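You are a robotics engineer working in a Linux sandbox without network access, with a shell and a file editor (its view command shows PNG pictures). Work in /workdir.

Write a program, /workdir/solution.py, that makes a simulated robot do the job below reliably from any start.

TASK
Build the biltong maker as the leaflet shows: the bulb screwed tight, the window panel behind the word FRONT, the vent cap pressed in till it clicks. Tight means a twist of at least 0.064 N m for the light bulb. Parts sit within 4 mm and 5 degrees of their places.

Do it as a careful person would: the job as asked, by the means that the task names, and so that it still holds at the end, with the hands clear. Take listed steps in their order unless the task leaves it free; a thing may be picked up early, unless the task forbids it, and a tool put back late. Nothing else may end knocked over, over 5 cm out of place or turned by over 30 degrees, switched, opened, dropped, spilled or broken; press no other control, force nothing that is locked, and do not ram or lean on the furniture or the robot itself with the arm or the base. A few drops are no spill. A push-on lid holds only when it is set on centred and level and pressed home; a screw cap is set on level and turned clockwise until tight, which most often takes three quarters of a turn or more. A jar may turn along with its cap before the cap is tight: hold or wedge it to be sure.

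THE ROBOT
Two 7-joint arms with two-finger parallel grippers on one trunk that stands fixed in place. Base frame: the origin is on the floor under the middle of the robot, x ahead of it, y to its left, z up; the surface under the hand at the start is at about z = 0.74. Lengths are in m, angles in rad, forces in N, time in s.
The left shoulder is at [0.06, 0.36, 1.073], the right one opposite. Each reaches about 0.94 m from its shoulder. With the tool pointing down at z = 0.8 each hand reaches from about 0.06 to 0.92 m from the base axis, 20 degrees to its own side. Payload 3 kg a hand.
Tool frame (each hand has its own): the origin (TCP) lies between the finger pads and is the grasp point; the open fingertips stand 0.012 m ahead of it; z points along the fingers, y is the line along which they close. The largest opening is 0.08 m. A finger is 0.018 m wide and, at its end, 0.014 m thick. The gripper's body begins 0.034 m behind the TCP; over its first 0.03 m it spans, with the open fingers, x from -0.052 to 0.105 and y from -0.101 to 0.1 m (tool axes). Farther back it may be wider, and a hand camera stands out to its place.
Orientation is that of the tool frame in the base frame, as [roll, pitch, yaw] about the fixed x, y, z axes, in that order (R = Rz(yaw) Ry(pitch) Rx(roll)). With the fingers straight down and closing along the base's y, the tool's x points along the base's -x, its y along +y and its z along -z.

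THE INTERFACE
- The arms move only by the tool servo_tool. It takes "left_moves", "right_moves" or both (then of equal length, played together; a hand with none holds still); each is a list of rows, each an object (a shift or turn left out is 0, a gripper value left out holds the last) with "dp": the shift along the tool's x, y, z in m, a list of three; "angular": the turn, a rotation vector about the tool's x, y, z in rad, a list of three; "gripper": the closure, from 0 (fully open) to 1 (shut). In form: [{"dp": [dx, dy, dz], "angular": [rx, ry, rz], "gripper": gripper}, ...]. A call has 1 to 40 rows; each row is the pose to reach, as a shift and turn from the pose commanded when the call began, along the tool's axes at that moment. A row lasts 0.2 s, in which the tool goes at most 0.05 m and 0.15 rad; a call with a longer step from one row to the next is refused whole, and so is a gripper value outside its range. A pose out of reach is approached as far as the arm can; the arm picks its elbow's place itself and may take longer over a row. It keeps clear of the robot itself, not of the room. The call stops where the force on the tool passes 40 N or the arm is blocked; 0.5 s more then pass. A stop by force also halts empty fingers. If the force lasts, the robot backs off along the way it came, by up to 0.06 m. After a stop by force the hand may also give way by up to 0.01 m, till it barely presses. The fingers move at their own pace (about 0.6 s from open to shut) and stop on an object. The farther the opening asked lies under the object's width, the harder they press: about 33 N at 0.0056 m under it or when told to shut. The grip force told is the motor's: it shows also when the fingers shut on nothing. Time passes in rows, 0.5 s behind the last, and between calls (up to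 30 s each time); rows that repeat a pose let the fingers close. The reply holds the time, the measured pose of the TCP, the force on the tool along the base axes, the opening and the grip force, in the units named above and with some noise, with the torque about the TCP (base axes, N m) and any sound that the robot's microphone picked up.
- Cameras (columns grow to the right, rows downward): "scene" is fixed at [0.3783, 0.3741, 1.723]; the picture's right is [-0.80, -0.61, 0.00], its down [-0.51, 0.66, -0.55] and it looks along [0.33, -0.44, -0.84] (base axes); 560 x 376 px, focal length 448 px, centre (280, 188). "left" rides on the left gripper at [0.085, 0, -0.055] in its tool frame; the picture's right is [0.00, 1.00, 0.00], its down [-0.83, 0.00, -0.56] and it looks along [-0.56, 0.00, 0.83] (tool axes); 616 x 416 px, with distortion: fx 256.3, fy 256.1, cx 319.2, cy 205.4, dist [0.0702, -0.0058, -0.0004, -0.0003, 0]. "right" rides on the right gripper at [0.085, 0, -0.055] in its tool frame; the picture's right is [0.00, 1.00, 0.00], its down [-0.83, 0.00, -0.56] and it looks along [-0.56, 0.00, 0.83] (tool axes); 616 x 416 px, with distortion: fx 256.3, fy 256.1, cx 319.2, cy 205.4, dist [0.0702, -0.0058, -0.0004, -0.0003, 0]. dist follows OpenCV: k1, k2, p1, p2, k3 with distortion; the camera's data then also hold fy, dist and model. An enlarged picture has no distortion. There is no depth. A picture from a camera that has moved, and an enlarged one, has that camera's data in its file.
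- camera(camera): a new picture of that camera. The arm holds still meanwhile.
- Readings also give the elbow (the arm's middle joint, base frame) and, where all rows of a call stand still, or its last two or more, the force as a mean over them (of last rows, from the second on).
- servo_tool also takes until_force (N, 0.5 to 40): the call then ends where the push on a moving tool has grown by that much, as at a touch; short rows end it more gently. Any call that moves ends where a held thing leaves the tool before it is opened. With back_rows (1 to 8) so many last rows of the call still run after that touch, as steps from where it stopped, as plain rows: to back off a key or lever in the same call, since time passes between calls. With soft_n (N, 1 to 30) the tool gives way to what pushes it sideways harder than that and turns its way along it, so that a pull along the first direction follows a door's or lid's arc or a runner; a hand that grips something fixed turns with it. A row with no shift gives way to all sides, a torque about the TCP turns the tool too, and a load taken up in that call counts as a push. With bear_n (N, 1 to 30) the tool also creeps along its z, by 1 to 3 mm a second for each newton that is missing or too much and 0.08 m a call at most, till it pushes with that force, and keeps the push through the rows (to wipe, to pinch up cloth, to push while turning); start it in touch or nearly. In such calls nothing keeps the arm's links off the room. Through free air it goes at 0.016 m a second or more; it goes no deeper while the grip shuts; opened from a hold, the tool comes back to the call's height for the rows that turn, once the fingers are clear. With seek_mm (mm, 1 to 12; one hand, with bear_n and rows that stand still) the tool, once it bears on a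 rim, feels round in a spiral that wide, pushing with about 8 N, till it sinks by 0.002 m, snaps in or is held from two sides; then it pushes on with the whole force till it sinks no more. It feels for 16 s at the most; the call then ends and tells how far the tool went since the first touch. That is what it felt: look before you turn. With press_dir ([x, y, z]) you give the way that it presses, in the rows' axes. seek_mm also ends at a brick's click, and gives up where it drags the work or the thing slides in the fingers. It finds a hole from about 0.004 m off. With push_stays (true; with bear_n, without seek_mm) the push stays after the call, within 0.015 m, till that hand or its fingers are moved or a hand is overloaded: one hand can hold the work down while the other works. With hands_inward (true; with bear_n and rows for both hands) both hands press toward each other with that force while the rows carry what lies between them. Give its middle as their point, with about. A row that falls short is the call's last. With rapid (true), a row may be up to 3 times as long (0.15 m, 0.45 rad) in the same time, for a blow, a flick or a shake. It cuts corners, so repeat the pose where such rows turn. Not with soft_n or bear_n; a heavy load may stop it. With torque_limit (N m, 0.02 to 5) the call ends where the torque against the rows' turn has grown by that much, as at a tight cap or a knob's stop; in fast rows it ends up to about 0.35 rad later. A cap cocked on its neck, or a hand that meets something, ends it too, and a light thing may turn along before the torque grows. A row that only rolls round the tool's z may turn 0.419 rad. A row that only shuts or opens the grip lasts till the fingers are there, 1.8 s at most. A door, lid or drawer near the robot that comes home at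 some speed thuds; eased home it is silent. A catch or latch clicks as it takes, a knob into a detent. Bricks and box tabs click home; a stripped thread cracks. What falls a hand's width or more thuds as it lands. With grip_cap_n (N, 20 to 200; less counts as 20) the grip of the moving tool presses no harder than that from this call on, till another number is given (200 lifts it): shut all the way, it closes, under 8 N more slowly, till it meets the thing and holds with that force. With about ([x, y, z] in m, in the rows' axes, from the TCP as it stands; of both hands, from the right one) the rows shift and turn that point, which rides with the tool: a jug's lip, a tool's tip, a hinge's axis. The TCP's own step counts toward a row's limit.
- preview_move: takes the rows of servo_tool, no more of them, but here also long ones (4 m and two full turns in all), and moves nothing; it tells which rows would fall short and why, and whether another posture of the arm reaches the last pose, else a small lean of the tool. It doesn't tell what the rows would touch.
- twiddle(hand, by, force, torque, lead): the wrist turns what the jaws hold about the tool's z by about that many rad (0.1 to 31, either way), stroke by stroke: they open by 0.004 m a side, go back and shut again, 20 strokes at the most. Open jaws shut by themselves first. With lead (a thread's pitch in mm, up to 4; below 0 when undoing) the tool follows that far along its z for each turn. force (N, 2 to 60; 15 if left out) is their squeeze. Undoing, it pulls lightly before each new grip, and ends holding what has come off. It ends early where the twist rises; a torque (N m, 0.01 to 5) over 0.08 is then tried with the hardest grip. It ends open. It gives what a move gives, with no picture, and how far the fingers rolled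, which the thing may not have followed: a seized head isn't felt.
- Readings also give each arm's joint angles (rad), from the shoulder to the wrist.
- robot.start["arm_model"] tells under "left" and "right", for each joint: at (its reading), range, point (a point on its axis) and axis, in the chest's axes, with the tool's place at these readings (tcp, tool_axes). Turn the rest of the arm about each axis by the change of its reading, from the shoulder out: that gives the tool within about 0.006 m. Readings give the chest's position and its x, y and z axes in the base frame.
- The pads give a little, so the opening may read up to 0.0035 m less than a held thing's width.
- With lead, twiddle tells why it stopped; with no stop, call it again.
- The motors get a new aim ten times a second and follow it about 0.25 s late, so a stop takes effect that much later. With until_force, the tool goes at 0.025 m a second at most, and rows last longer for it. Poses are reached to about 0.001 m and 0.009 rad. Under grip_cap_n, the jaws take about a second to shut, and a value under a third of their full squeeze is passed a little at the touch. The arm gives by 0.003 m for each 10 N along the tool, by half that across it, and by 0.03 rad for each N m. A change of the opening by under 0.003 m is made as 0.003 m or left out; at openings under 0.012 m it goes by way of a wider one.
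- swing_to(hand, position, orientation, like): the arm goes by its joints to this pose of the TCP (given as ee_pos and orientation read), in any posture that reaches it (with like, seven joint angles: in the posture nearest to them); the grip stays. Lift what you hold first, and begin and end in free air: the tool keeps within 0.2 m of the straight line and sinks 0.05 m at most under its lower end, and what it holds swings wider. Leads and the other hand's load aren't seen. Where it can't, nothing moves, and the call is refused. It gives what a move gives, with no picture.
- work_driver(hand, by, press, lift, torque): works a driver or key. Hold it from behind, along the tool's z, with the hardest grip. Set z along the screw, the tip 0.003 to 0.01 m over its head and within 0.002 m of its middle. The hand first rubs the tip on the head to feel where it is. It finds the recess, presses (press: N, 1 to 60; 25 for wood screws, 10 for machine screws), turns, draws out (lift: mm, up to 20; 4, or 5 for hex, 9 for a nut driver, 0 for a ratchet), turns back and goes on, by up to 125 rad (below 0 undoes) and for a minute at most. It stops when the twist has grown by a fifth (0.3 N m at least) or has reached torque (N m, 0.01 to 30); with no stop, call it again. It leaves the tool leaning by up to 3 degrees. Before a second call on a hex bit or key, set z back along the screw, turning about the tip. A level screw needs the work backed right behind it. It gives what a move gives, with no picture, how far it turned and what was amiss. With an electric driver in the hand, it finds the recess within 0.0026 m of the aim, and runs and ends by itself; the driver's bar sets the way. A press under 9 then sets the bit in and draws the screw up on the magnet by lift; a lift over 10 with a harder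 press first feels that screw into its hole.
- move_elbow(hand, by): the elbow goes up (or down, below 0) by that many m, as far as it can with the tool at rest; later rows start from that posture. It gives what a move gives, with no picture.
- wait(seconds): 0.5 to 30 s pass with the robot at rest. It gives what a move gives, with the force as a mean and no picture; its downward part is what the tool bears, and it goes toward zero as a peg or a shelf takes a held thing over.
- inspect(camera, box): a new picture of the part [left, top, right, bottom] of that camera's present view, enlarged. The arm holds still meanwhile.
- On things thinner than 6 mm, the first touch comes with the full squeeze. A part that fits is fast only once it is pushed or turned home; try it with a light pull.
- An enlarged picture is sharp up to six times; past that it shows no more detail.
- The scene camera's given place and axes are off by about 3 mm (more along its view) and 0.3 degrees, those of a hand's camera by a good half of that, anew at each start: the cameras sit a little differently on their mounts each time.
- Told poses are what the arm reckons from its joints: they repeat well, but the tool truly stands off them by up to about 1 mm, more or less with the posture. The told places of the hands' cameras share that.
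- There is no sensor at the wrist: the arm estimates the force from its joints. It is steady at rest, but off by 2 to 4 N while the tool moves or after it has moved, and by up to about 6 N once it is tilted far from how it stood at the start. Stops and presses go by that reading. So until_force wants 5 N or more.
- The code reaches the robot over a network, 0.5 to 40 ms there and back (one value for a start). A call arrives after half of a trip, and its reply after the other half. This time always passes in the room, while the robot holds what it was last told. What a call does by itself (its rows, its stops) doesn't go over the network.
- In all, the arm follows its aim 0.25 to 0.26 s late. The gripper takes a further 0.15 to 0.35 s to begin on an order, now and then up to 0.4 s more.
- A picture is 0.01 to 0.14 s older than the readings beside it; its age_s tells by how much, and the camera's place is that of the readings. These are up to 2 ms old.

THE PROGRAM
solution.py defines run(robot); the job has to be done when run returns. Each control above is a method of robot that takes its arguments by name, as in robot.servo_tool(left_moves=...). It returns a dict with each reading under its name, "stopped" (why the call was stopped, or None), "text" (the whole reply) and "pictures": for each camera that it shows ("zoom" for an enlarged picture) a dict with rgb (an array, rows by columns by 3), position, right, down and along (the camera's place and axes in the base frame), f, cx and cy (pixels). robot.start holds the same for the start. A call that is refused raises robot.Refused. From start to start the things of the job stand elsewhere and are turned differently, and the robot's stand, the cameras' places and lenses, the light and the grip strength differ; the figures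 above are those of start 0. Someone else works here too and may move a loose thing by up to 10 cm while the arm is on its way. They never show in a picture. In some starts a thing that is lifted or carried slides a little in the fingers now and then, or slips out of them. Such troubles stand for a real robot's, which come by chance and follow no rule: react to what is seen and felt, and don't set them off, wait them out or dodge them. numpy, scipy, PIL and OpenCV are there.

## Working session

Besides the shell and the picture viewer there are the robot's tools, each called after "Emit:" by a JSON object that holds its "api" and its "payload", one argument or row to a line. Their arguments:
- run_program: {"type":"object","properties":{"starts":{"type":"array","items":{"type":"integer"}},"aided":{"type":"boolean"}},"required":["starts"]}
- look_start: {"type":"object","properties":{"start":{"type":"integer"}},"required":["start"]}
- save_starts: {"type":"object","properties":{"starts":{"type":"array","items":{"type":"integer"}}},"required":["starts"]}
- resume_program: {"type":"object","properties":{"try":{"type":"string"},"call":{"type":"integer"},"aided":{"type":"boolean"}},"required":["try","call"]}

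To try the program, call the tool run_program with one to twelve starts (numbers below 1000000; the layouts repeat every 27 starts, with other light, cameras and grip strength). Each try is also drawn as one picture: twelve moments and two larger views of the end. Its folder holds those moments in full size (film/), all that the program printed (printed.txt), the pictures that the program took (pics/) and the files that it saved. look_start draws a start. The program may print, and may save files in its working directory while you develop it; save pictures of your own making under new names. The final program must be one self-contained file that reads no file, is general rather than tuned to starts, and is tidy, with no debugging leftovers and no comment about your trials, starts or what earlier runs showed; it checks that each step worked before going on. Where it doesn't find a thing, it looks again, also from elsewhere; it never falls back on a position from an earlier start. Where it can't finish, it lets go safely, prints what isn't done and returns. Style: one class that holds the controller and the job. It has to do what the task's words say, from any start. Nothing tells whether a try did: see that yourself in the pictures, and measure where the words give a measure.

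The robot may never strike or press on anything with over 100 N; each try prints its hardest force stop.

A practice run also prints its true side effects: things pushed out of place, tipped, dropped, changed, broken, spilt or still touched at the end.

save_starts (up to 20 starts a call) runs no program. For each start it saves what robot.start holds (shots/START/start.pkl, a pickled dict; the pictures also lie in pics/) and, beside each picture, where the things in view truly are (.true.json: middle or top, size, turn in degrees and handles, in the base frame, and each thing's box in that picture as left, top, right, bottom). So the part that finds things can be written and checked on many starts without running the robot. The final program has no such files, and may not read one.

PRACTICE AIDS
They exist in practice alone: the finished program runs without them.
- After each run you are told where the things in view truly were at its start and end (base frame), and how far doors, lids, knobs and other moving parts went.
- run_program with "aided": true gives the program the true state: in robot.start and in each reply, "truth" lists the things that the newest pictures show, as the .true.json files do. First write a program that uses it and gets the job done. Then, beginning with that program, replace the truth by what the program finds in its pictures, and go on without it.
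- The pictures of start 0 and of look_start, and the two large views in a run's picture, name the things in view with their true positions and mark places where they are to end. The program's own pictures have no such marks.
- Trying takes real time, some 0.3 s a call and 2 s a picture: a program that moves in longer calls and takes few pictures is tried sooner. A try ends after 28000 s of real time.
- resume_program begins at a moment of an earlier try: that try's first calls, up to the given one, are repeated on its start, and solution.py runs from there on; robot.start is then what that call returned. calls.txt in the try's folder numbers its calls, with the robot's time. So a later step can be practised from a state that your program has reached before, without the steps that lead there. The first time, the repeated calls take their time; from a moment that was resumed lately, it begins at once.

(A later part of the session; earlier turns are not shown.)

Emit:
{"api": "run_program", "payload": {
  "starts": [87,90,91,94,95,96,100,101,102,103,104,105],
  "aided": true
}}

```text
start 87: the program ran to its end; ended at 997 s after 431 calls; force stops 0; side effects: none; picture: runs/041_start87/film.png
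truly, at the start (base frame, m): back panel middle [0.795, 0.435, 0.866], turned 16.0 degrees; window panel middle [0.824, 0.335, 0.866], turned 16.0 degrees; gauze panel middle [0.808, 0.39, 0.865], turned 16.0 degrees; gauze panel middle [0.837, 0.29, 0.865], turned 16.0 degrees; drip pan middle [0.694, -0.316, 0.749], turned -106.0 degrees; hanging rod middle [0.597, 0.045, 0.76], turned -91.0 degrees; hanging rod middle [0.632, 0.044, 0.76], turned -91.0 degrees; hanging rod middle [0.667, 0.043, 0.76], turned -91.0 degrees; vented lid middle [0.893, -0.294, 0.758], turned 82.0 degrees; light bulb middle [0.612, 0.261, 0.78], turned -71.0 degrees; vent cap middle [0.649, -0.125, 0.752], turned -94.0 degrees; bulb stand middle [0.612, 0.261, 0.752], turned -71.0 degrees; panel holder middle [0.818, 0.357, 0.758], turned -74.0 degrees
truly, at the end (base frame, m): back panel middle [0.838, 0.063, 0.869], turned -90.0 degrees; window panel middle [0.703, 0.061, 0.869], turned -90.0 degrees; gauze panel middle [0.77, 0.164, 0.869], turned -180.0 degrees; gauze panel middle [0.771, -0.041, 0.869], turned 0.0 degrees; drip pan middle [0.771, 0.062, 0.867], turned -90.0 degrees; hanging rod middle [0.77, 0.061, 0.971], turned -90.0 degrees; hanging rod middle [0.735, 0.063, 0.971], turned -90.0 degrees; hanging rod middle [0.805, 0.062, 0.971], turned 90.0 degrees; vented lid middle [0.771, 0.062, 0.995], turned 90.0 degrees; light bulb middle [0.771, 0.062, 0.815], turned -70.0 degrees; vent cap middle [0.771, 0.062, 1.015], turned -95.0 degrees
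TROUBLE [25] the holder doesn't hold two wide and two gauze panels
failed: [] calls 431 t 997

start 90: the program ran to its end; ended at 1014 s after 429 calls; force stops 0; side effects: none; picture: runs/041_start90/film.png
truly, at the start (base frame, m): back panel middle [0.783, 0.327, 0.866], turned 9.0 degrees; window panel middle [0.799, 0.225, 0.866], turned 9.0 degrees; gauze panel middle [0.79, 0.282, 0.865], turned 9.0 degrees; gauze panel middle [0.806, 0.179, 0.865], turned 9.0 degrees; drip pan middle [0.666, -0.399, 0.749], turned 102.0 degrees; hanging rod middle [0.562, -0.064, 0.746], turned -98.0 degrees; hanging rod middle [0.64, -0.052, 0.76], turned -93.0 degrees; hanging rod middle [0.675, -0.053, 0.76], turned -93.0 degrees; vented lid middle [0.853, -0.443, 0.758], turned -91.0 degrees; light bulb middle [0.602, 0.136, 0.78], turned -84.0 degrees; vent cap middle [0.654, -0.2, 0.752], turned -98.0 degrees; bulb stand middle [0.602, 0.136, 0.752], turned -84.0 degrees; panel holder middle [0.796, 0.247, 0.758], turned -81.0 degrees; rod rest middle [0.639, -0.052, 0.75], turned -93.0 degrees
truly, at the end (base frame, m): back panel middle [0.847, -0.103, 0.869], turned -90.0 degrees; window panel middle [0.712, -0.103, 0.869], turned -90.0 degrees; gauze panel middle [0.779, 0.0, 0.87], turned -180.0 degrees; gauze panel middle [0.781, -0.205, 0.869], turned 0.0 degrees; drip pan middle [0.78, -0.102, 0.867], turned 90.0 degrees; hanging rod middle [0.78, -0.104, 0.971], turned -90.0 degrees; hanging rod middle [0.745, -0.102, 0.971], turned -90.0 degrees; hanging rod middle [0.814, -0.101, 0.971], turned -90.0 degrees; vented lid middle [0.78, -0.102, 0.995], turned -90.0 degrees; light bulb middle [0.78, -0.103, 0.815], turned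 -84.0 degrees; vent cap middle [0.78, -0.102, 1.015], turned -98.0 degrees
failed: [] calls 429 t 1014

start 91: the program ran to its end; ended at 1139 s after 479 calls; force stops 0; side effects: none; picture: runs/041_start91/film.png
truly, at the start (base frame, m): back panel middle [0.763, 0.291, 0.866], turned -6.0 degrees; window panel middle [0.752, 0.188, 0.866], turned -6.0 degrees; gauze panel middle [0.758, 0.245, 0.865], turned -6.0 degrees; gauze panel middle [0.747, 0.142, 0.865], turned -6.0 degrees; drip pan middle [0.665, -0.429, 0.749], turned -93.0 degrees; hanging rod middle [0.573, -0.264, 0.746], turned 89.0 degrees; hanging rod middle [0.631, -0.12, 0.76], turned -90.0 degrees; hanging rod middle [0.666, -0.12, 0.76], turned -90.0 degrees; vented lid middle [0.85, -0.408, 0.758], turned -87.0 degrees; light bulb middle [0.585, 0.036, 0.78], turned -101.0 degrees; vent cap middle [0.663, -0.278, 0.752], turned -86.0 degrees; bulb stand middle [0.585, 0.036, 0.752], turned -101.0 degrees; panel holder middle [0.754, 0.21, 0.758], turned -96.0 degrees; rod rest middle [0.63, -0.12, 0.75], turned -90.0 degrees
truly, at the end (base frame, m): back panel middle [0.84, -0.139, 0.869], turned -91.0 degrees; window panel middle [0.706, -0.137, 0.869], turned -91.0 degrees; gauze panel middle [0.775, -0.037, 0.869], turned 179.0 degrees; gauze panel middle [0.772, -0.241, 0.869], turned -1.0 degrees; drip pan middle [0.773, -0.137, 0.867], turned -90.0 degrees; hanging rod middle [0.774, -0.137, 0.971], turned 89.0 degrees; hanging rod middle [0.739, -0.14, 0.971], turned -91.0 degrees; hanging rod middle [0.809, -0.138, 0.971], turned -91.0 degrees; vented lid middle [0.772, -0.138, 0.995], turned -91.0 degrees; light bulb middle [0.773, -0.139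, 0.815], turned -100.0 degrees; vent cap middle [0.772, -0.138, 1.015], turned -84.0 degrees
TROUBLE [114] the pan slipped out of the fingers
TROUBLE [381] the rod slipped out of the fingers
failed: [] calls 479 t 1139

start 94: the program ran to its end; ended at 926 s after 383 calls; force stops 0; side effects: none; picture: runs/041_start94/film.png
truly, at the start (base frame, m): back panel middle [0.831, 0.286, 0.866], turned -12.0 degrees; window panel middle [0.81, 0.185, 0.866], turned -12.0 degrees; gauze panel middle [0.822, 0.241, 0.865], turned -12.0 degrees; gauze panel middle [0.801, 0.139, 0.865], turned -12.0 degrees; drip pan middle [0.58, -0.377, 0.749], turned -95.0 degrees; hanging rod middle [0.549, -0.052, 0.76], turned -99.0 degrees; hanging rod middle [0.584, -0.057, 0.76], turned -99.0 degrees; hanging rod middle [0.619, -0.063, 0.76], turned -99.0 degrees; vented lid middle [0.8, -0.386, 0.758], turned -117.0 degrees; light bulb middle [0.551, 0.147, 0.78], turned -99.0 degrees; vent cap middle [0.584, -0.223, 0.752], turned -106.0 degrees; bulb stand middle [0.551, 0.147, 0.752], turned -99.0 degrees; panel holder middle [0.815, 0.207, 0.758], turned -102.0 degrees; rod rest middle [0.583, -0.057, 0.75], turned -99.0 degrees; grooved base middle [0.745, -0.07, 0.804], turned -90.0 degrees
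truly, at the end (base frame, m): back panel middle [0.813, -0.069, 0.869], turned -90.0 degrees; window panel middle [0.677, -0.069, 0.869], turned -90.0 degrees; gauze panel middle [0.745, 0.032, 0.869], turned -180.0 degrees; gauze panel middle [0.746, -0.171, 0.869], turned 0.0 degrees; drip pan middle [0.746, -0.069, 0.867], turned -89.0 degrees; hanging rod middle [0.711, -0.07, 0.971], turned -90.0 degrees; hanging rod middle [0.745, -0.069, 0.971], turned -90.0 degrees; hanging rod middle [0.781, -0.069, 0.971], turned -90.0 degrees; vented lid middle [0.745, -0.07, 0.995], turned -90.0 degrees; light bulb middle [0.745, -0.07, 0.815], turned -98.0 degrees; vent cap middle [0.745, -0.07, 1.015], turned -106.0 degrees
failed: [] calls 383 t 926

start 95: the program ran to its end; ended at 960 s after 407 calls; force stops 0; side effects: none; picture: runs/041_start95/film.png
truly, at the start (base frame, m): back panel middle [0.801, 0.381, 0.866], turned -23.0 degrees; window panel middle [0.761, 0.285, 0.866], turned -23.0 degrees; gauze panel middle [0.783, 0.339, 0.865], turned -23.0 degrees; gauze panel middle [0.743, 0.243, 0.865], turned -23.0 degrees; drip pan middle [0.563, -0.334, 0.749], turned -86.0 degrees; hanging rod middle [0.496, -0.02, 0.76], turned -90.0 degrees; hanging rod middle [0.531, -0.02, 0.76], turned -90.0 degrees; hanging rod middle [0.586, 0.012, 0.746], turned -89.0 degrees; vented lid middle [0.731, -0.352, 0.758], turned 90.0 degrees; light bulb middle [0.534, 0.179, 0.78], turned -64.0 degrees; vent cap middle [0.525, -0.176, 0.752], turned -103.0 degrees; bulb stand middle [0.534, 0.179, 0.752], turned -64.0 degrees; rod rest middle [0.53, -0.02, 0.75], turned -90.0 degrees; grooved base middle [0.695, -0.02, 0.804],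 turned -90.0 degrees; panel holder middle [0.77, 0.306, 0.758], turned -113.0 degrees
truly, at the end (base frame, m): back panel middle [0.782, -0.021, 0.869], turned -90.0 degrees; window panel middle [0.648, -0.021, 0.869], turned -90.0 degrees; gauze panel middle [0.716, 0.082, 0.869], turned 180.0 degrees; gauze panel middle [0.714, -0.122, 0.869], turned 0.0 degrees; drip pan middle [0.716, -0.019, 0.867], turned -90.0 degrees; hanging rod middle [0.68, -0.018, 0.971], turned -90.0 degrees; hanging rod middle [0.715, -0.02, 0.971], turned -90.0 degrees; hanging rod middle [0.749, -0.02, 0.971], turned -90.0 degrees; vented lid middle [0.714, -0.02, 0.995], turned 90.0 degrees; light bulb middle [0.715, -0.02, 0.815], turned -63.0 degrees; vent cap middle [0.714, -0.02, 1.015], turned -103.0 degrees
TROUBLE [280] the rod slipped out of the fingers
failed: [] calls 407 t 960

start 96: the program ran to its end; ended at 1010 s after 428 calls; force stops 0; side effects: none; picture: runs/041_start96/film.png
truly, at the start (base frame, m): back panel middle [0.785, 0.25, 0.866], turned 25.0 degrees; window panel middle [0.829, 0.156, 0.866], turned 25.0 degrees; gauze panel middle [0.805, 0.208, 0.865], turned 25.0 degrees; gauze panel middle [0.849, 0.114, 0.865], turned 25.0 degrees; drip pan middle [0.643, -0.44, 0.749], turned -84.0 degrees; hanging rod middle [0.594, -0.116, 0.76], turned -89.0 degrees; hanging rod middle [0.629, -0.115, 0.76], turned -89.0 degrees; hanging rod middle [0.664, -0.115, 0.76], turned -89.0 degrees; vented lid middle [0.814, -0.419, 0.758], turned -90.0 degrees; light bulb middle [0.617, 0.059, 0.78], turned -85.0 degrees; vent cap middle [0.62, -0.273, 0.752], turned 180.0 degrees; bulb stand middle [0.617, 0.059, 0.752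], turned -85.0 degrees; panel holder middle [0.82, 0.176, 0.758], turned -65.0 degrees; rod rest middle [0.628, -0.115, 0.75], turned -89.0 degrees
truly, at the end (base frame, m): back panel middle [0.835, -0.146, 0.869], turned 89.0 degrees; window panel middle [0.7, -0.144, 0.869], turned -91.0 degrees; gauze panel middle [0.77, -0.043, 0.869], turned 179.0 degrees; gauze panel middle [0.766, -0.248, 0.87], turned -1.0 degrees; drip pan middle [0.767, -0.143, 0.867], turned -91.0 degrees; hanging rod middle [0.768, -0.145, 0.971], turned -91.0 degrees; hanging rod middle [0.733, -0.144, 0.971], turned -91.0 degrees; hanging rod middle [0.803, -0.144, 0.971], turned -91.0 degrees; vented lid middle [0.767, -0.146, 0.995], turned -91.0 degrees; light bulb middle [0.768, -0.145, 0.815], turned -85.0 degrees; vent cap middle [0.767, -0.146, 1.015], turned 179.0 degrees
failed: [] calls 428 t 1010

start 100: the program ran to its end; ended at 855 s after 361 calls; force stops 0; side effects: none; picture: runs/041_start100/film.png
truly, at the start (base frame, m): back panel middle [0.662, 0.39, 0.866], turned -10.0 degrees; window panel middle [0.644, 0.288, 0.866], turned -10.0 degrees; gauze panel middle [0.654, 0.344, 0.865], turned -10.0 degrees; gauze panel middle [0.636, 0.242, 0.865], turned -10.0 degrees; drip pan middle [0.521, -0.327, 0.749], turned -95.0 degrees; hanging rod middle [0.483, -0.015, 0.76], turned -92.0 degrees; hanging rod middle [0.518, -0.016, 0.76], turned -92.0 degrees; hanging rod middle [0.553, -0.017, 0.76], turned -92.0 degrees; vented lid middle [0.742, -0.353, 0.758], turned -91.0 degrees; light bulb middle [0.534, 0.145, 0.78], turned -76.0 degrees; vent cap middle [0.499, -0.173, 0.752], turned -80.0 degrees; bulb stand middle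 [0.534, 0.145, 0.752], turned -76.0 degrees; panel holder middle [0.648, 0.31, 0.758], turned -100.0 degrees; rod rest middle [0.517, -0.016, 0.75], turned -92.0 degrees; grooved base middle [0.695, -0.02, 0.804], turned -90.0 degrees
truly, at the end (base frame, m): back panel middle [0.762, -0.021, 0.869], turned -90.0 degrees; window panel middle [0.627, -0.021, 0.869], turned -90.0 degrees; gauze panel middle [0.695, 0.082, 0.869], turned 180.0 degrees; gauze panel middle [0.695, -0.122, 0.869], turned 0.0 degrees; drip pan middle [0.693, -0.02, 0.867], turned -91.0 degrees; hanging rod middle [0.66, -0.018, 0.971], turned -90.0 degrees; hanging rod middle [0.696, -0.02, 0.971], turned -90.0 degrees; hanging rod middle [0.73, -0.019, 0.971], turned -90.0 degrees; vented lid middle [0.694, -0.02, 0.995], turned -90.0 degrees; light bulb middle [0.694, -0.02, 0.815], turned -76.0 degrees; vent cap middle [0.694, -0.02, 1.015], turned -80.0 degrees
failed: [] calls 361 t 855

start 101: the program ran to its end; ended at 862 s after 363 calls; force stops 0; side effects: none; picture: runs/041_start101/film.png
truly, at the start (base frame, m): back panel middle [0.753, 0.391, 0.866], turned -5.0 degrees; window panel middle [0.744, 0.287, 0.866], turned -5.0 degrees; gauze panel middle [0.749, 0.345, 0.865], turned -5.0 degrees; gauze panel middle [0.74, 0.241, 0.865], turned -5.0 degrees; drip pan middle [0.556, -0.364, 0.749], turned -79.0 degrees; hanging rod middle [0.491, -0.021, 0.76], turned -81.0 degrees; hanging rod middle [0.525, -0.016, 0.76], turned -81.0 degrees; hanging rod middle [0.56, -0.01, 0.76], turned -81.0 degrees; vented lid middle [0.753, -0.295, 0.758], turned -84.0 degrees; light bulb middle [0.544, 0.232, 0.78], turned -113.0 degrees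; vent cap middle [0.584, -0.198, 0.752], turned -108.0 degrees; bulb stand middle [0.544, 0.232, 0.752], turned -113.0 degrees; panel holder middle [0.746, 0.31, 0.758], turned -95.0 degrees; rod rest middle [0.525, -0.016, 0.75], turned -81.0 degrees; grooved base middle [0.695, -0.02, 0.804], turned -90.0 degrees
truly, at the end (base frame, m): back panel middle [0.762, -0.021, 0.869], turned -91.0 degrees; window panel middle [0.626, -0.019, 0.869], turned -91.0 degrees; gauze panel middle [0.696, 0.082, 0.87], turned 179.0 degrees; gauze panel middle [0.691, -0.121, 0.869], turned -1.0 degrees; drip pan middle [0.694, -0.019, 0.867], turned 89.0 degrees; hanging rod middle [0.659, -0.017, 0.971], turned -91.0 degrees; hanging rod middle [0.694, -0.021, 0.971], turned -91.0 degrees; hanging rod middle [0.728, -0.02, 0.971], turned -91.0 degrees; vented lid middle [0.694, -0.019, 0.995], turned -91.0 degrees; light bulb middle [0.694, -0.02, 0.815], turned -115.0 degrees; vent cap middle [0.694, -0.019, 1.015], turned -108.0 degrees
failed: [] calls 363 t 862

start 102: the program ran to its end; ended at 1101 s after 470 calls; force stops 1, the hardest at 40 N; side effects: none; picture: runs/041_start102/film.png
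truly, at the start (base frame, m): back panel middle [0.794, 0.354, 0.866], turned 7.0 degrees; window panel middle [0.806, 0.251, 0.866], turned 7.0 degrees; gauze panel middle [0.799, 0.308, 0.865], turned 7.0 degrees; gauze panel middle [0.812, 0.205, 0.865], turned 7.0 degrees; drip pan middle [0.592, -0.321, 0.749], turned -80.0 degrees; hanging rod middle [0.541, -0.004, 0.76], turned -87.0 degrees; hanging rod middle [0.503, -0.182, 0.746], turned 90.0 degrees; hanging rod middle [0.611, 0.0, 0.76], turned -87.0 degrees; vented lid middle [0.776, -0.357, 0.758], turned 97.0 degrees; light bulb middle [0.571, 0.211, 0.78], turned -88.0 degrees; vent cap middle [0.614, -0.166, 0.752], turned -80.0 degrees; rod rest middle [0.576, -0.002, 0.75], turned -87.0 degrees; grooved base middle [0.745, -0.02, 0.804], turned -90.0 degrees; panel holder middle [0.804, 0.273, 0.758], turned -83.0 degrees
truly, at the end (base frame, m): back panel middle [0.813, -0.021, 0.869], turned -90.0 degrees; window panel middle [0.678, -0.021, 0.869], turned -90.0 degrees; gauze panel middle [0.745, 0.082, 0.87], turned -180.0 degrees; gauze panel middle [0.746, -0.122, 0.869], turned 0.0 degrees; drip pan middle [0.746, -0.018, 0.867], turned -90.0 degrees; hanging rod middle [0.746, -0.019, 0.971], turned -90.0 degrees; hanging rod middle [0.78, -0.018, 0.971], turned -90.0 degrees; vented lid middle [0.746, -0.02, 0.995], turned 90.0 degrees; light bulb middle [0.745, -0.02, 0.815], turned -85.0 degrees; vent cap middle [0.746, -0.02, 1.015], turned -81.0 degrees
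TROUBLE [216] the gauze slipped out of the fingers
TROUBLE [238] the fingers didn't get round the gauze
TROUBLE [259] the gauze slipped out of the fingers
failed: [] calls 470 t 1102

start 103: the program ran to its end; ended at 1072 s after 423 calls; force stops 0; side effects: none; picture: runs/041_start103/film.png
truly, at the start (base frame, m): back panel middle [0.73, 0.43, 0.866], turned -8.0 degrees; window panel middle [0.716, 0.327, 0.866], turned -8.0 degrees; gauze panel middle [0.724, 0.384, 0.865], turned -8.0 degrees; gauze panel middle [0.71, 0.281, 0.865], turned -8.0 degrees; drip pan middle [0.538, -0.35, 0.749], turned -83.0 degrees; hanging rod middle [0.496, 0.031, 0.76], turned -84.0 degrees; hanging rod middle [0.531, 0.034, 0.76], turned -84.0 degrees; hanging rod middle [0.566, 0.038, 0.76], turned -84.0 degrees; vented lid middle [0.744, -0.243, 0.758], turned 1.0 degrees; light bulb middle [0.549, 0.192, 0.78], turned -90.0 degrees; vent cap middle [0.507, -0.144, 0.752], turned -79.0 degrees; bulb stand middle [0.549, 0.192, 0.752], turned -90.0 degrees; panel holder middle [0.719, 0.349, 0.758], turned -98.0 degrees; grooved base middle [0.695, 0.03, 0.804], turned -90.0 degrees; rod rest middle [0.531, 0.034, 0.75], turned -84.0 degrees
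truly, at the end (base frame, m): back panel middle [0.76, 0.03, 0.869], turned -90.0 degrees; window panel middle [0.625, 0.03, 0.869], turned -90.0 degrees; gauze panel middle [0.692, 0.133, 0.869], turned 180.0 degrees; gauze panel middle [0.693, -0.072, 0.87], turned 0.0 degrees; drip pan middle [0.691, 0.033, 0.867], turned 90.0 degrees; hanging rod middle [0.693, 0.031, 0.971], turned 90.0 degrees; hanging rod middle [0.728, 0.032, 0.971], turned -90.0 degrees; vented lid middle [0.693, 0.03, 0.995], turned 90.0 degrees; light bulb middle [0.693, 0.031, 0.815], turned -89.0 degrees; vent cap middle [0.693, 0.03, 1.015], turned -80.0 degrees
TROUBLE [283] the left hand finds no clear way
TROUBLE [327] the lid slipped out of the fingers
TROUBLE [348] the lid slipped out of the fingers
failed: [] calls 423 t 1072

start 104: the program ran to its end; ended at 954 s after 404 calls; force stops 0; side effects: none; picture: runs/041_start104/film.png
truly, at the start (base frame, m): back panel middle [0.767, 0.32, 0.866], turned -8.0 degrees; window panel middle [0.753, 0.217, 0.866], turned -8.0 degrees; gauze panel middle [0.761, 0.274, 0.865], turned -8.0 degrees; gauze panel middle [0.746, 0.171, 0.865], turned -8.0 degrees; drip pan middle [0.591, -0.36, 0.749], turned -74.0 degrees; hanging rod middle [0.532, -0.008, 0.76], turned -87.0 degrees; hanging rod middle [0.567, -0.006, 0.76], turned -87.0 degrees; hanging rod middle [0.602, -0.004, 0.76], turned -87.0 degrees; vented lid middle [0.79, -0.44, 0.758], turned -80.0 degrees; light bulb middle [0.552, 0.193, 0.78], turned -80.0 degrees; vent cap middle [0.655, -0.194, 0.752], turned -102.0 degrees; bulb stand middle [0.552, 0.193, 0.752], turned -80.0 degrees; panel holder middle [0.756, 0.239, 0.758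], turned -98.0 degrees; rod rest middle [0.566, -0.006, 0.75], turned -87.0 degrees; grooved base middle [0.745, -0.02, 0.804], turned -90.0 degrees
truly, at the end (base frame, m): back panel middle [0.812, -0.02, 0.869], turned -90.0 degrees; window panel middle [0.677, -0.02, 0.869], turned -90.0 degrees; gauze panel middle [0.745, 0.083, 0.87], turned 180.0 degrees; gauze panel middle [0.745, -0.122, 0.869], turned 0.0 degrees; drip pan middle [0.745, -0.018, 0.867], turned -90.0 degrees; hanging rod middle [0.71, -0.02, 0.971], turned -90.0 degrees; hanging rod middle [0.745, -0.02, 0.971], turned -90.0 degrees; hanging rod middle [0.78, -0.02, 0.971], turned -90.0 degrees; vented lid middle [0.744, -0.019, 0.995], turned -90.0 degrees; light bulb middle [0.745, -0.02, 0.815], turned -80.0 degrees; vent cap middle [0.744, -0.019, 1.015], turned -102.0 degrees
failed: [] calls 404 t 954

start 105: the program ran to its end; ended at 926 s after 384 calls; force stops 0; side effects: none; picture: runs/041_start105/film.png
truly, at the start (base frame, m): back panel middle [0.741, 0.211, 0.866], turned -3.0 degrees; window panel middle [0.735, 0.107, 0.866], turned -3.0 degrees; gauze panel middle [0.738, 0.164, 0.865], turned -3.0 degrees; gauze panel middle [0.733, 0.061, 0.865], turned -3.0 degrees; drip pan middle [0.566, -0.548, 0.749], turned 94.0 degrees; hanging rod middle [0.481, -0.14, 0.76], turned -85.0 degrees; hanging rod middle [0.516, -0.136, 0.76], turned -85.0 degrees; hanging rod middle [0.551, -0.133, 0.76], turned -85.0 degrees; vented lid middle [0.726, -0.389, 0.758], turned -90.0 degrees; light bulb middle [0.522, 0.088, 0.78], turned -108.0 degrees; vent cap middle [0.531, -0.36, 0.752], turned 73.0 degrees; bulb stand middle [0.522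, 0.088, 0.752], turned -108.0 degrees; panel holder middle [0.737, 0.129, 0.758], turned -93.0 degrees; rod rest middle [0.515, -0.137, 0.75], turned -85.0 degrees; grooved base middle [0.695, -0.12, 0.804], turned -90.0 degrees
truly, at the end (base frame, m): back panel middle [0.763, -0.12, 0.869], turned -90.0 degrees; window panel middle [0.628, -0.121, 0.869], turned -90.0 degrees; gauze panel middle [0.695, -0.018, 0.869], turned -180.0 degrees; gauze panel middle [0.696, -0.222, 0.869], turned 0.0 degrees; drip pan middle [0.696, -0.119, 0.867], turned 90.0 degrees; hanging rod middle [0.661, -0.12, 0.971], turned -90.0 degrees; hanging rod middle [0.696, -0.121, 0.971], turned -90.0 degrees; hanging rod middle [0.731, -0.121, 0.971], turned -90.0 degrees; vented lid middle [0.695, -0.12, 0.995], turned -90.0 degrees; light bulb middle [0.695, -0.12, 0.815], turned -107.0 degrees; vent cap middle [0.695, -0.12, 1.015], turned 75.0 degrees
failed: [] calls 384 t 926
```

```bash
cd /workdir; ls; ls runs | tail -20; wc -l src/*; for r in 102 103; do echo == $r; tail -25 runs/041_start$r/truth.txt | cut -c1-220; done
```

```text
__pycache__
all.txt
build.sh
dbg.py
devlib.py
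e1.py
e10.py
e11.py
e12.py
e13.py
e14.py
e15.py
e16.py
e17.py
e18.py
e2.py
e3.py
e4.py
e5.py
e6.py
e7.py
e8.py
e9.py
ed.py
geo.py
lf.sh
lg.sh
lib.py
mk.sh
off.py
pics
runs
sheet.py
shots
solution.py
src
start0
viz.py
w
038_start94
038_start95
038_start96
038_start97
038_start98
038_start99
039_start91
040_start91
041_start100
041_start101
041_start102
041_start103
041_start104
041_start105
041_start87
041_start90
041_start91
041_start94
041_start95
041_start96
   174 src/00_head.py
   198 src/10_shapes.py
   219 src/15_arm.py
   110 src/17_grips.py
   363 src/20_vision.py
   234 src/30_motion.py
   285 src/40_look.py
   273 src/50_handle.py
   234 src/60_job.py
    63 src/70_steps.py
     4 src/90_run.py
  2157 total
== 102
[206] gauze panel [0.546, -0.003, 0.968] yaw -110.0 tilt 1
[218] gauze panel [0.743, -0.143, 0.856] yaw 3.0 tilt 8
[261] window panel [0.674, -0.021, 0.87] yaw -90.0 tilt 2
[261] gauze panel [0.732, -0.14, 0.856] yaw 6.0 tilt 7
[281] gauze panel [0.731, -0.14, 0.906] yaw 5.0 tilt 8
[285] gauze panel [0.745, -0.179, 0.914] yaw 0.0 tilt 5
[296] gauze panel [0.746, -0.123, 0.87] yaw 0.0 tilt 0
[306] gauze panel [0.799, 0.31, 0.905] yaw 6.0 tilt 2
[314] gauze panel [0.745, 0.139, 0.915] yaw 180.0 tilt 5
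[325] gauze panel [0.745, 0.082, 0.869] yaw -180.0 tilt 0
[342] hanging rod [0.78, -0.02, 1.019] yaw -90.0 tilt 1
[352] hanging rod [0.78, -0.02, 0.971] yaw -90.0 tilt 4
[368] hanging rod [0.71, -0.018, 1.021] yaw 90.0 tilt 1
[378] hanging rod [0.71, -0.021, 0.971] yaw 90.0 tilt 2
[378] hanging rod [0.78, -0.02, 0.971] yaw -90.0 tilt 9
[396] hanging rod [0.745, -0.019, 1.02] yaw -90.0 tilt 9
[396] rod rest [0.578, -0.002, 0.75] yaw -87.0 tilt 0
[406] hanging rod [0.746, -0.02, 0.971] yaw -90.0 tilt 9
[406] hanging rod [0.71, -0.021, 0.971] yaw 90.0 tilt 4
[421] vented lid [0.745, -0.02, 1.047] yaw 90.0 tilt 0
[433] hanging rod [0.71, -0.02, 0.971] yaw 90.0 tilt 9
[433] hanging rod [0.78, -0.018, 0.971] yaw -90.0 tilt 9
[433] vented lid [0.745, -0.02, 0.995] yaw 90.0 tilt 0
[451] vent cap [0.746, -0.019, 1.036] yaw -80.0 tilt 0
[459] vent cap [0.746, -0.019, 1.016] yaw -81.0 tilt 0
== 103
[134] back panel [0.76, 0.03, 0.869] yaw -90.0 tilt 0
[144] window panel [0.715, 0.328, 0.905] yaw -8.0 tilt 2
[150] window panel [0.622, 0.03, 0.913] yaw -90.0 tilt 0
[163] window panel [0.625, 0.03, 0.869] yaw -90.0 tilt 0
[173] gauze panel [0.709, 0.281, 0.905] yaw -8.0 tilt 2
[180] gauze panel [0.691, -0.125, 0.914] yaw 0.0 tilt 5
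[191] gauze panel [0.693, -0.071, 0.869] yaw 0.0 tilt 0
[201] gauze panel [0.724, 0.384, 0.906] yaw -8.0 tilt 2
[207] gauze panel [0.691, 0.187, 0.915] yaw 180.0 tilt 5
[218] gauze panel [0.692, 0.132, 0.869] yaw -180.0 tilt 0
[233] hanging rod [0.729, 0.029, 1.022] yaw -90.0 tilt 1
[241] hanging rod [0.727, 0.032, 0.971] yaw -90.0 tilt 1
[259] hanging rod [0.656, 0.032, 1.023] yaw -90.0 tilt 7
[269] hanging rod [0.658, 0.03, 0.971] yaw -90.0 tilt 9
[285] hanging rod [0.53, 0.034, 0.81] yaw -84.0 tilt 8
[303] hanging rod [0.69, 0.03, 1.022] yaw 90.0 tilt 27
[313] gauze panel [0.692, 0.134, 0.87] yaw 180.0 tilt 1
[313] hanging rod [0.658, 0.032, 0.971] yaw -90.0 tilt 9
[313] hanging rod [0.692, 0.032, 0.971] yaw 90.0 tilt 27
[313] hanging rod [0.728, 0.033, 0.971] yaw -90.0 tilt 4
[377] vented lid [0.692, 0.031, 1.046] yaw 90.0 tilt 0
[389] hanging rod [0.728, 0.032, 0.971] yaw -90.0 tilt 9
[389] vented lid [0.692, 0.03, 0.995] yaw 90.0 tilt 0
[405] vent cap [0.694, 0.03, 1.036] yaw -79.0 tilt 0
[413] vent cap [0.692, 0.03, 1.016] yaw -80.0 tilt 0
```

```bash
cd /workdir; cat lg.sh lf.sh; ls runs/041_start102; for r in 102 103 87; do echo == $r; cat runs/041_start$r/printed.txt | cut -c1-200 | tail -20; done
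```

```text
#!/bin/bash
# short view of a log: lg.sh run [from-pattern]
grep -v "^    \|^  File\| fit[0-9]* " /workdir/runs/$1/log.txt | sed 's/  */ /g; s/\[ /[/g' | cut -c1-${W:-170} | awk -v p="${2:-.}" '$0~p{f=1} f'
#!/bin/bash
# lf.sh RUN from to : log between two call numbers, with truth
( sed 's/  */ /g; s/\[ /[/g; s/ \]/]/g' /workdir/runs/$1/log.txt | grep "^ \[\|^PLAN\|^CONF\|^TROU" | grep -v " go \|^PLAN rod" | awk -F'[][]' '/^ \[/{n=$2} {print n+0"\t"$0}'; awk -F'[][]' '{print $2-0.5"\t  TRUE"$0}' /workdir/runs/$1/truth.txt ) | sort -s -n -k1,1 | awk -F'\t' -v a=$2 -v b=$3 '$1>=a&&$1<=b{print $2}' | sed 's/stopped in row/row/; s/the force on the tool changed by as much as//; s/ moved.*//' | cut -c1-${W:-130}
calls.txt
fail1.pkl
fail2.pkl
fail3.pkl
film
film.png
fits
log.txt
pics
printed.txt
s0.pkl
s1.pkl
s10.pkl
s11.pkl
s12.pkl
s13.pkl
s14.pkl
s15.pkl
s16.pkl
s17.pkl
s18.pkl
s2.pkl
s3.pkl
s4.pkl
s5.pkl
s6.pkl
s7.pkl
s8.pkl
s9.pkl
search1.pkl
search1v.pkl
search2.pkl
search2v.pkl
search3.pkl
search3v.pkl
solution.py
truth.txt
== 102
TROUBLE [216] the gauze slipped out of the fingers
TROUBLE [238] the fingers didn't get round the gauze
TROUBLE [259] the gauze slipped out of the fingers
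failed: [] calls 470 t 1102
== 103
TROUBLE [283] the left hand finds no clear way
TROUBLE [327] the lid slipped out of the fingers
TROUBLE [348] the lid slipped out of the fingers
failed: [] calls 423 t 1072
== 87
TROUBLE [25] the holder doesn't hold two wide and two gauze panels
failed: [] calls 431 t 997
```

```bash
cd /workdir; cat e10.py; cat dbg.py
```

```text
def run(robot):
    b=Builder(robot); b.rise(); job(b)


# ---- development only ----
import pickle, os, time, traceback
import builtins, sys
_file = open('log.txt', 'w', buffering=1)
_truth = open('truth.txt', 'w', buffering=1) if _file is not sys.stdout else sys.stdout
def print(*a, **k): builtins.print(*a, file=_file)
def say(*a): builtins.print(*a); print(*a)
def oops():
    print(traceback.format_exc()); builtins.print(traceback.format_exc().strip().split('\n')[-1])
np.set_printoptions(suppress=True, linewidth=200)
_log = {'n': 0, 'pics': 0}
def show(it):
    e = Rotation.from_matrix(it.pose[:3, :3]).as_euler('ZYX', degrees=True)
    return f"{it.kind} {np.round(it.pose[:3,3],4)} ypr {np.round(e,2)} q {it.quality:.2f}"
def mm(T):
    v = untwist(T); return f"{np.round(v[:3]*1e3,1)}mm {np.round(np.degrees(v[3:]),2)}deg"
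def overlay(view, items, others):
    im = np.clip(view.light - 8, 0, 255).astype('u1'); eye = view.camera[:3, 3]
    for k, it in enumerate(items):
        lines = apply(it.pose, lines_of(it, eye))
        if not len(lines): continue
        hid = hidden(eye, lines.mean(1), [*items, *others, *view.hands]) | (apply(inverse(view.camera), lines.mean(1))[:, 2] < 0.03)
        a = lines[:, 0] * .7 + lines[:, 1] * .3; b = lines[:, 0] * .3 + lines[:, 1] * .7
        for p, q in zip(project(view, a)[~hid], project(view, b)[~hid]):
            f = lambda x: tuple(np.clip(np.round(x * 16), -1e6, 1e6).astype(int).tolist())
            cv2.line(im, f(p), f(q), [(255,0,0),(0,255,0),(255,0,255),(255,255,0),(0,255,255)][k % 5], 1, cv2.LINE_AA, 4)
    return im
def slim(it):
    return dict(kind=it.kind, pose=it.pose.copy(), pivot=getattr(it, 'pivot', None), seat=getattr(it, 'seat', None), boxes=it.shape.boxes if it.kind == 'obstacle' else None)
def fat(d):
    if d['kind'] == 'obstacle': return obstacle(d['pose'], *d['boxes'])
    it = thing(d['kind'], d['pose'].copy()); it.pivot = d['pivot'].copy(); it.seat = d.get('seat'); return it
_Builder = Builder
def INJECT(b, hand): return np.eye(4)
class Builder(_Builder):
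    def call(self, name, **a):
        self.calls = getattr(self, 'calls', 0) + 1; widths = {h: self.width(h) for h in HANDS if self.held[h]}
        try: r = super().call(name, **a)
        except RuntimeError: print(f'   [{self.calls}] {name} LOST', self.now['stopped'], self.now['text'].count('heard'), self.sounds[-1:]); raise
        for h, w in widths.items():
            if abs(self.width(h) - w) > 0.0004: print(f'   [{self.calls}] {name} WIDTH {h} {w} -> {self.width(h)}')
        extra = [l for l in r['text'].split('\n') if l.strip() and not l.startswith(('t:', 'hardest', 'stops so', 'left_', 'right_', 'chest', 'left joints', 'right joints', 'stopped in'))]
        if name != 'inspect' and (r['stopped'] or extra):
            h = a.get('hand') or ('left' if 'left_moves' in a else 'right')
            print(f'   [{self.calls}] {name} {h}: STOP={str(r["stopped"])[:75]} F={r[h+"_contact_force"]} w={r[h+"_width"]}', extra)
        if name == 'inspect': self.note_truth(r)
        return r
    def look(self, hand, points=None):
        v = super().look(hand, points); _log['pics'] += 1; v.n = _log['pics']; v.truth = self.now.get('truth'); return v
    def go(self, hand, goal, things):
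        t = time.process_time(); super().go(hand, goal, things)
        print(f'  [{self.calls}] t={self.now["t"]:.0f} go {hand} {np.round(tool_angles(hand, goal), 2)} elbow y {self.now[hand+"_elbow"][1]:.2f} sw {57*linkage(self.models[hand], np.array(self.now[hand + "_joint angles"]))[2][3,2]:.0f} cpu {time.process_time()-t:.1f}')
    def route(self, hand, goal, things, berth=0.018, bends=0):
        r = super().route(hand, goal, things, berth, bends)
        if r[0] > 0 and bends > 100: print('   route lack', hand, round(r[0], 4), np.round(tool_angles(hand, self.pose(hand)), 2), '->', np.round(tool_angles(hand, goal), 2))
        return r
    def refit(self, views, *loose, **k):
        _log['n'] += 1; n = _log['n']; items = [i for i, _ in loose]; before = [i.pose.copy() for i in items]
        os.makedirs('fits', exist_ok=True)
        pickle.dump(dict(views=[{**{a: b for a, b in vars(v).items() if a not in ('light', 'maps', 'hands')}, 'hands': [slim(h) for h in v.hands]} for v in views],
                         loose=[(slim(i), s) for i, s in loose], fixed=[slim(o) for o in self.others(*items)], mounts=dict(self.mounts)), open(f'fits/{n:03d}.pkl', 'wb'))
        ok = super().refit(views, *loose, **k)
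        for i, b in zip(items, before): print(f'  [{self.calls}] fit{n} {show(i)} moved {mm(inverse(b) @ i.pose)}')
        ims = [overlay(v, items, self.others(*items)) for v in views[-3:]]; h = min(i.shape[0] for i in ims)
        cv2.imwrite(f'fits/{n:03d}.jpg', np.hstack([i[:h] for i in ims])[..., ::-1], [1, 88])
        return ok
    def dump(self, name='state.pkl'):
        pickle.dump(dict(things=[{**slim(t), 'extra': {k: v for k, v in vars(t).items() if k not in ('shape', 'pose', 'pivot', 'kind')}} for t in self.things], room=[slim(t) for t in self.room], mounts=self.mounts,
                         start={k: v for k, v in self.now.items() if k != 'pictures'}, calls=self.calls, base_start=self.base_start, views=getattr(self,'views',[]) if name in ('s0.pkl','s1.pkl') else [], lenses=self.lenses,
                         held={h: next((k for k, t in enumerate(self.things) if t is i), None) for h, i in self.held.items()}), open(name, 'wb'))
    def load(self, name):
        d = pickle.load(open(name, 'rb')); self.things = [fat(t) for t in d['things']]; self.room = [fat(t) for t in d['room']]; self.mounts = d['mounts']
        for t, e in zip(self.things, d['things']): vars(t).update(e['extra'])
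        self.base = self.all_of('base')[0]; self.calls = d['calls']; self.views = d.get('views', []); self.base_start = d.get('base_start', self.base.pose)
        self.held = {h: None if k is None else self.things[k] for h, k in d.get('held', dict.fromkeys(HANDS)).items()}
    def plan(self, item, way, things):
        t = time.process_time(); p = super().plan(item, way, things)
        g = lambda G: np.round(np.r_[G[:3, 3] * 1e3, tool_angles('right', G)[3:]]).astype(int).tolist()
        print(f'PLAN {item.kind} cost {p.cost:.2f} {p.giver} {g(p.first)}' + (f' -> {p.hand} {g(p.grip)}' if p.hand != p.giver else ''), 'spin', round(heading(p.spin)), f'cpu {time.process_time()-t:.1f}')
        return p
    def grasp(self, hand, item, grip, sigma):
        super().grasp(hand, item, grip, sigma); print(f'  [{self.calls}] GRIP {item.kind} w {self.width(hand)} f {self.now[hand + "_finger_force"]}')
    def sight(self, hand, *a):
        ok = super().sight(hand, *a) or 'ok'; it = self.held[hand]; print(f'  [{self.calls}] SIGHT {it.kind} {ok} q {it.quality:.2f} slid', mm(inverse(it.pivot) @ it.grip)); return ok
    def insert(self, hand, poses):
        poses = [p @ INJECT(self, hand) for p in poses]; r = super().insert(hand, poses); print(f'  [{self.calls}] insert -> {r}', mm(inverse(poses[-1]) @ self.held[hand].pose)); return r
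    def seated(self, item, anchors):
        ok = super().seated(item, anchors); found = inverse(self.base.pose) @ item.pose
        seat = min((s @ p for s in item.seats for p in HANDLING[item.kind].spins), key=lambda pose: np.abs(pose - found).sum())
        print('CONFIRM', item.kind, ok, mm(inverse(seat) @ found), f'q {item.quality:.2f}'); return ok
    def succeeds(self, action, *a):
        try: action(*a)
        except (RuntimeError, self.robot.Refused) as e:
            say(f'TROUBLE [{self.calls}]', e); print(''.join(traceback.format_tb(e.__traceback__)[1:-1])); self.troubles = getattr(self, 'troubles', 0) + 1
            self.dump(f'fail{self.troubles}.pkl'); return False
        return True
    def follow_up(self, item, views, dropped=False):
        if dropped: self.keep_search(item, views)
        before = item.pose; ok = super().follow_up(item, views, dropped)
        if not ok or item.pose is not before: print(f'  [{self.calls}] follow_up', ok, show(item), 'moved', mm(inverse(before) @ item.pose))
        return ok
    def keep_search(self, item, views):
        n = self.searches = getattr(self, 'searches', 0) + 1; self.dump(f'search{n}.pkl')
        pickle.dump(dict(item=[t is item for t in self.things].index(True), views=[{**{a: b for a, b in vars(v).items() if a not in ('light', 'maps', 'hands')}, 'hands': [slim(h) for h in v.hands]} for v in views]), open(f'search{n}v.pkl', 'wb'))
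        print(f'  [{self.calls}] SEARCH {n} {item.kind}')
    def note_truth(self, r):
        known = self.__dict__.setdefault('truth', [])
        for t in r.get('truth', []):
            if not any(u['name'] == t['name'] and np.linalg.norm(np.subtract(u['centre'], t['centre'])) < 0.002 and abs((u['tilt'] or 0) - (t['tilt'] or 0)) < 2 for u in known):
                known.append(t); builtins.print(f'[{self.calls}]', t['name'], t['centre'], 'yaw', t['yaw'], 'tilt', t['tilt'], file=_truth)
    def mark(self, name):
        self.dump(name + '.pkl'); print(f'==== {name} call {self.calls} t={self.now["t"]:.0f}')
NAMES = 'survey clear room0 room1 room2 near bulb tight pan back window g0 g1 r0 r1 r2 lid cap press'.split()
def all_steps(b, first=0):
    "pairs of step and part, with their numbers"
    if first <= 0: yield 0, b.survey, None
    if first <= 5:
        for k, (step, part) in enumerate(b.preparations(), 1):
            if k >= first: yield k, step, part
    for k, (_, step, kind) in enumerate(b.steps(), 6):
        if k >= first: yield k, step, b.loose(kind)
def job(b, first=0, last=99, go_on=False):
    try:
        failed = []
        for k, step, part in all_steps(b, first):
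            if k > last: return
            if not b.attempt(step, part):
                say('FAILED', NAMES[k]); failed.append(NAMES[k])
                if go_on and part and part.kind == 'rod': b.things = b.others(part)
                elif not 0 < k < 6: break
            b.mark('s%d' % k); print('====', NAMES[k])
        for hand in HANDS: b.succeeds(b.park, hand)
        say('failed:', failed, f'calls {b.calls} t {b.now["t"]:.0f}')
    except Exception: oops(); b.dump('crash.pkl')
def resume(robot, path):
    d = pickle.load(open(path, 'rb')); first = pickle.load(open('/workdir/shots/0/start.pkl', 'rb'))
    class R:
        start = {**d['start'], **robot.start, 'pictures': d.get('lenses', first['pictures'])}
        def __getattr__(s, k): return getattr(robot, k)
    b = Builder(R()); b.load(path); return b
```

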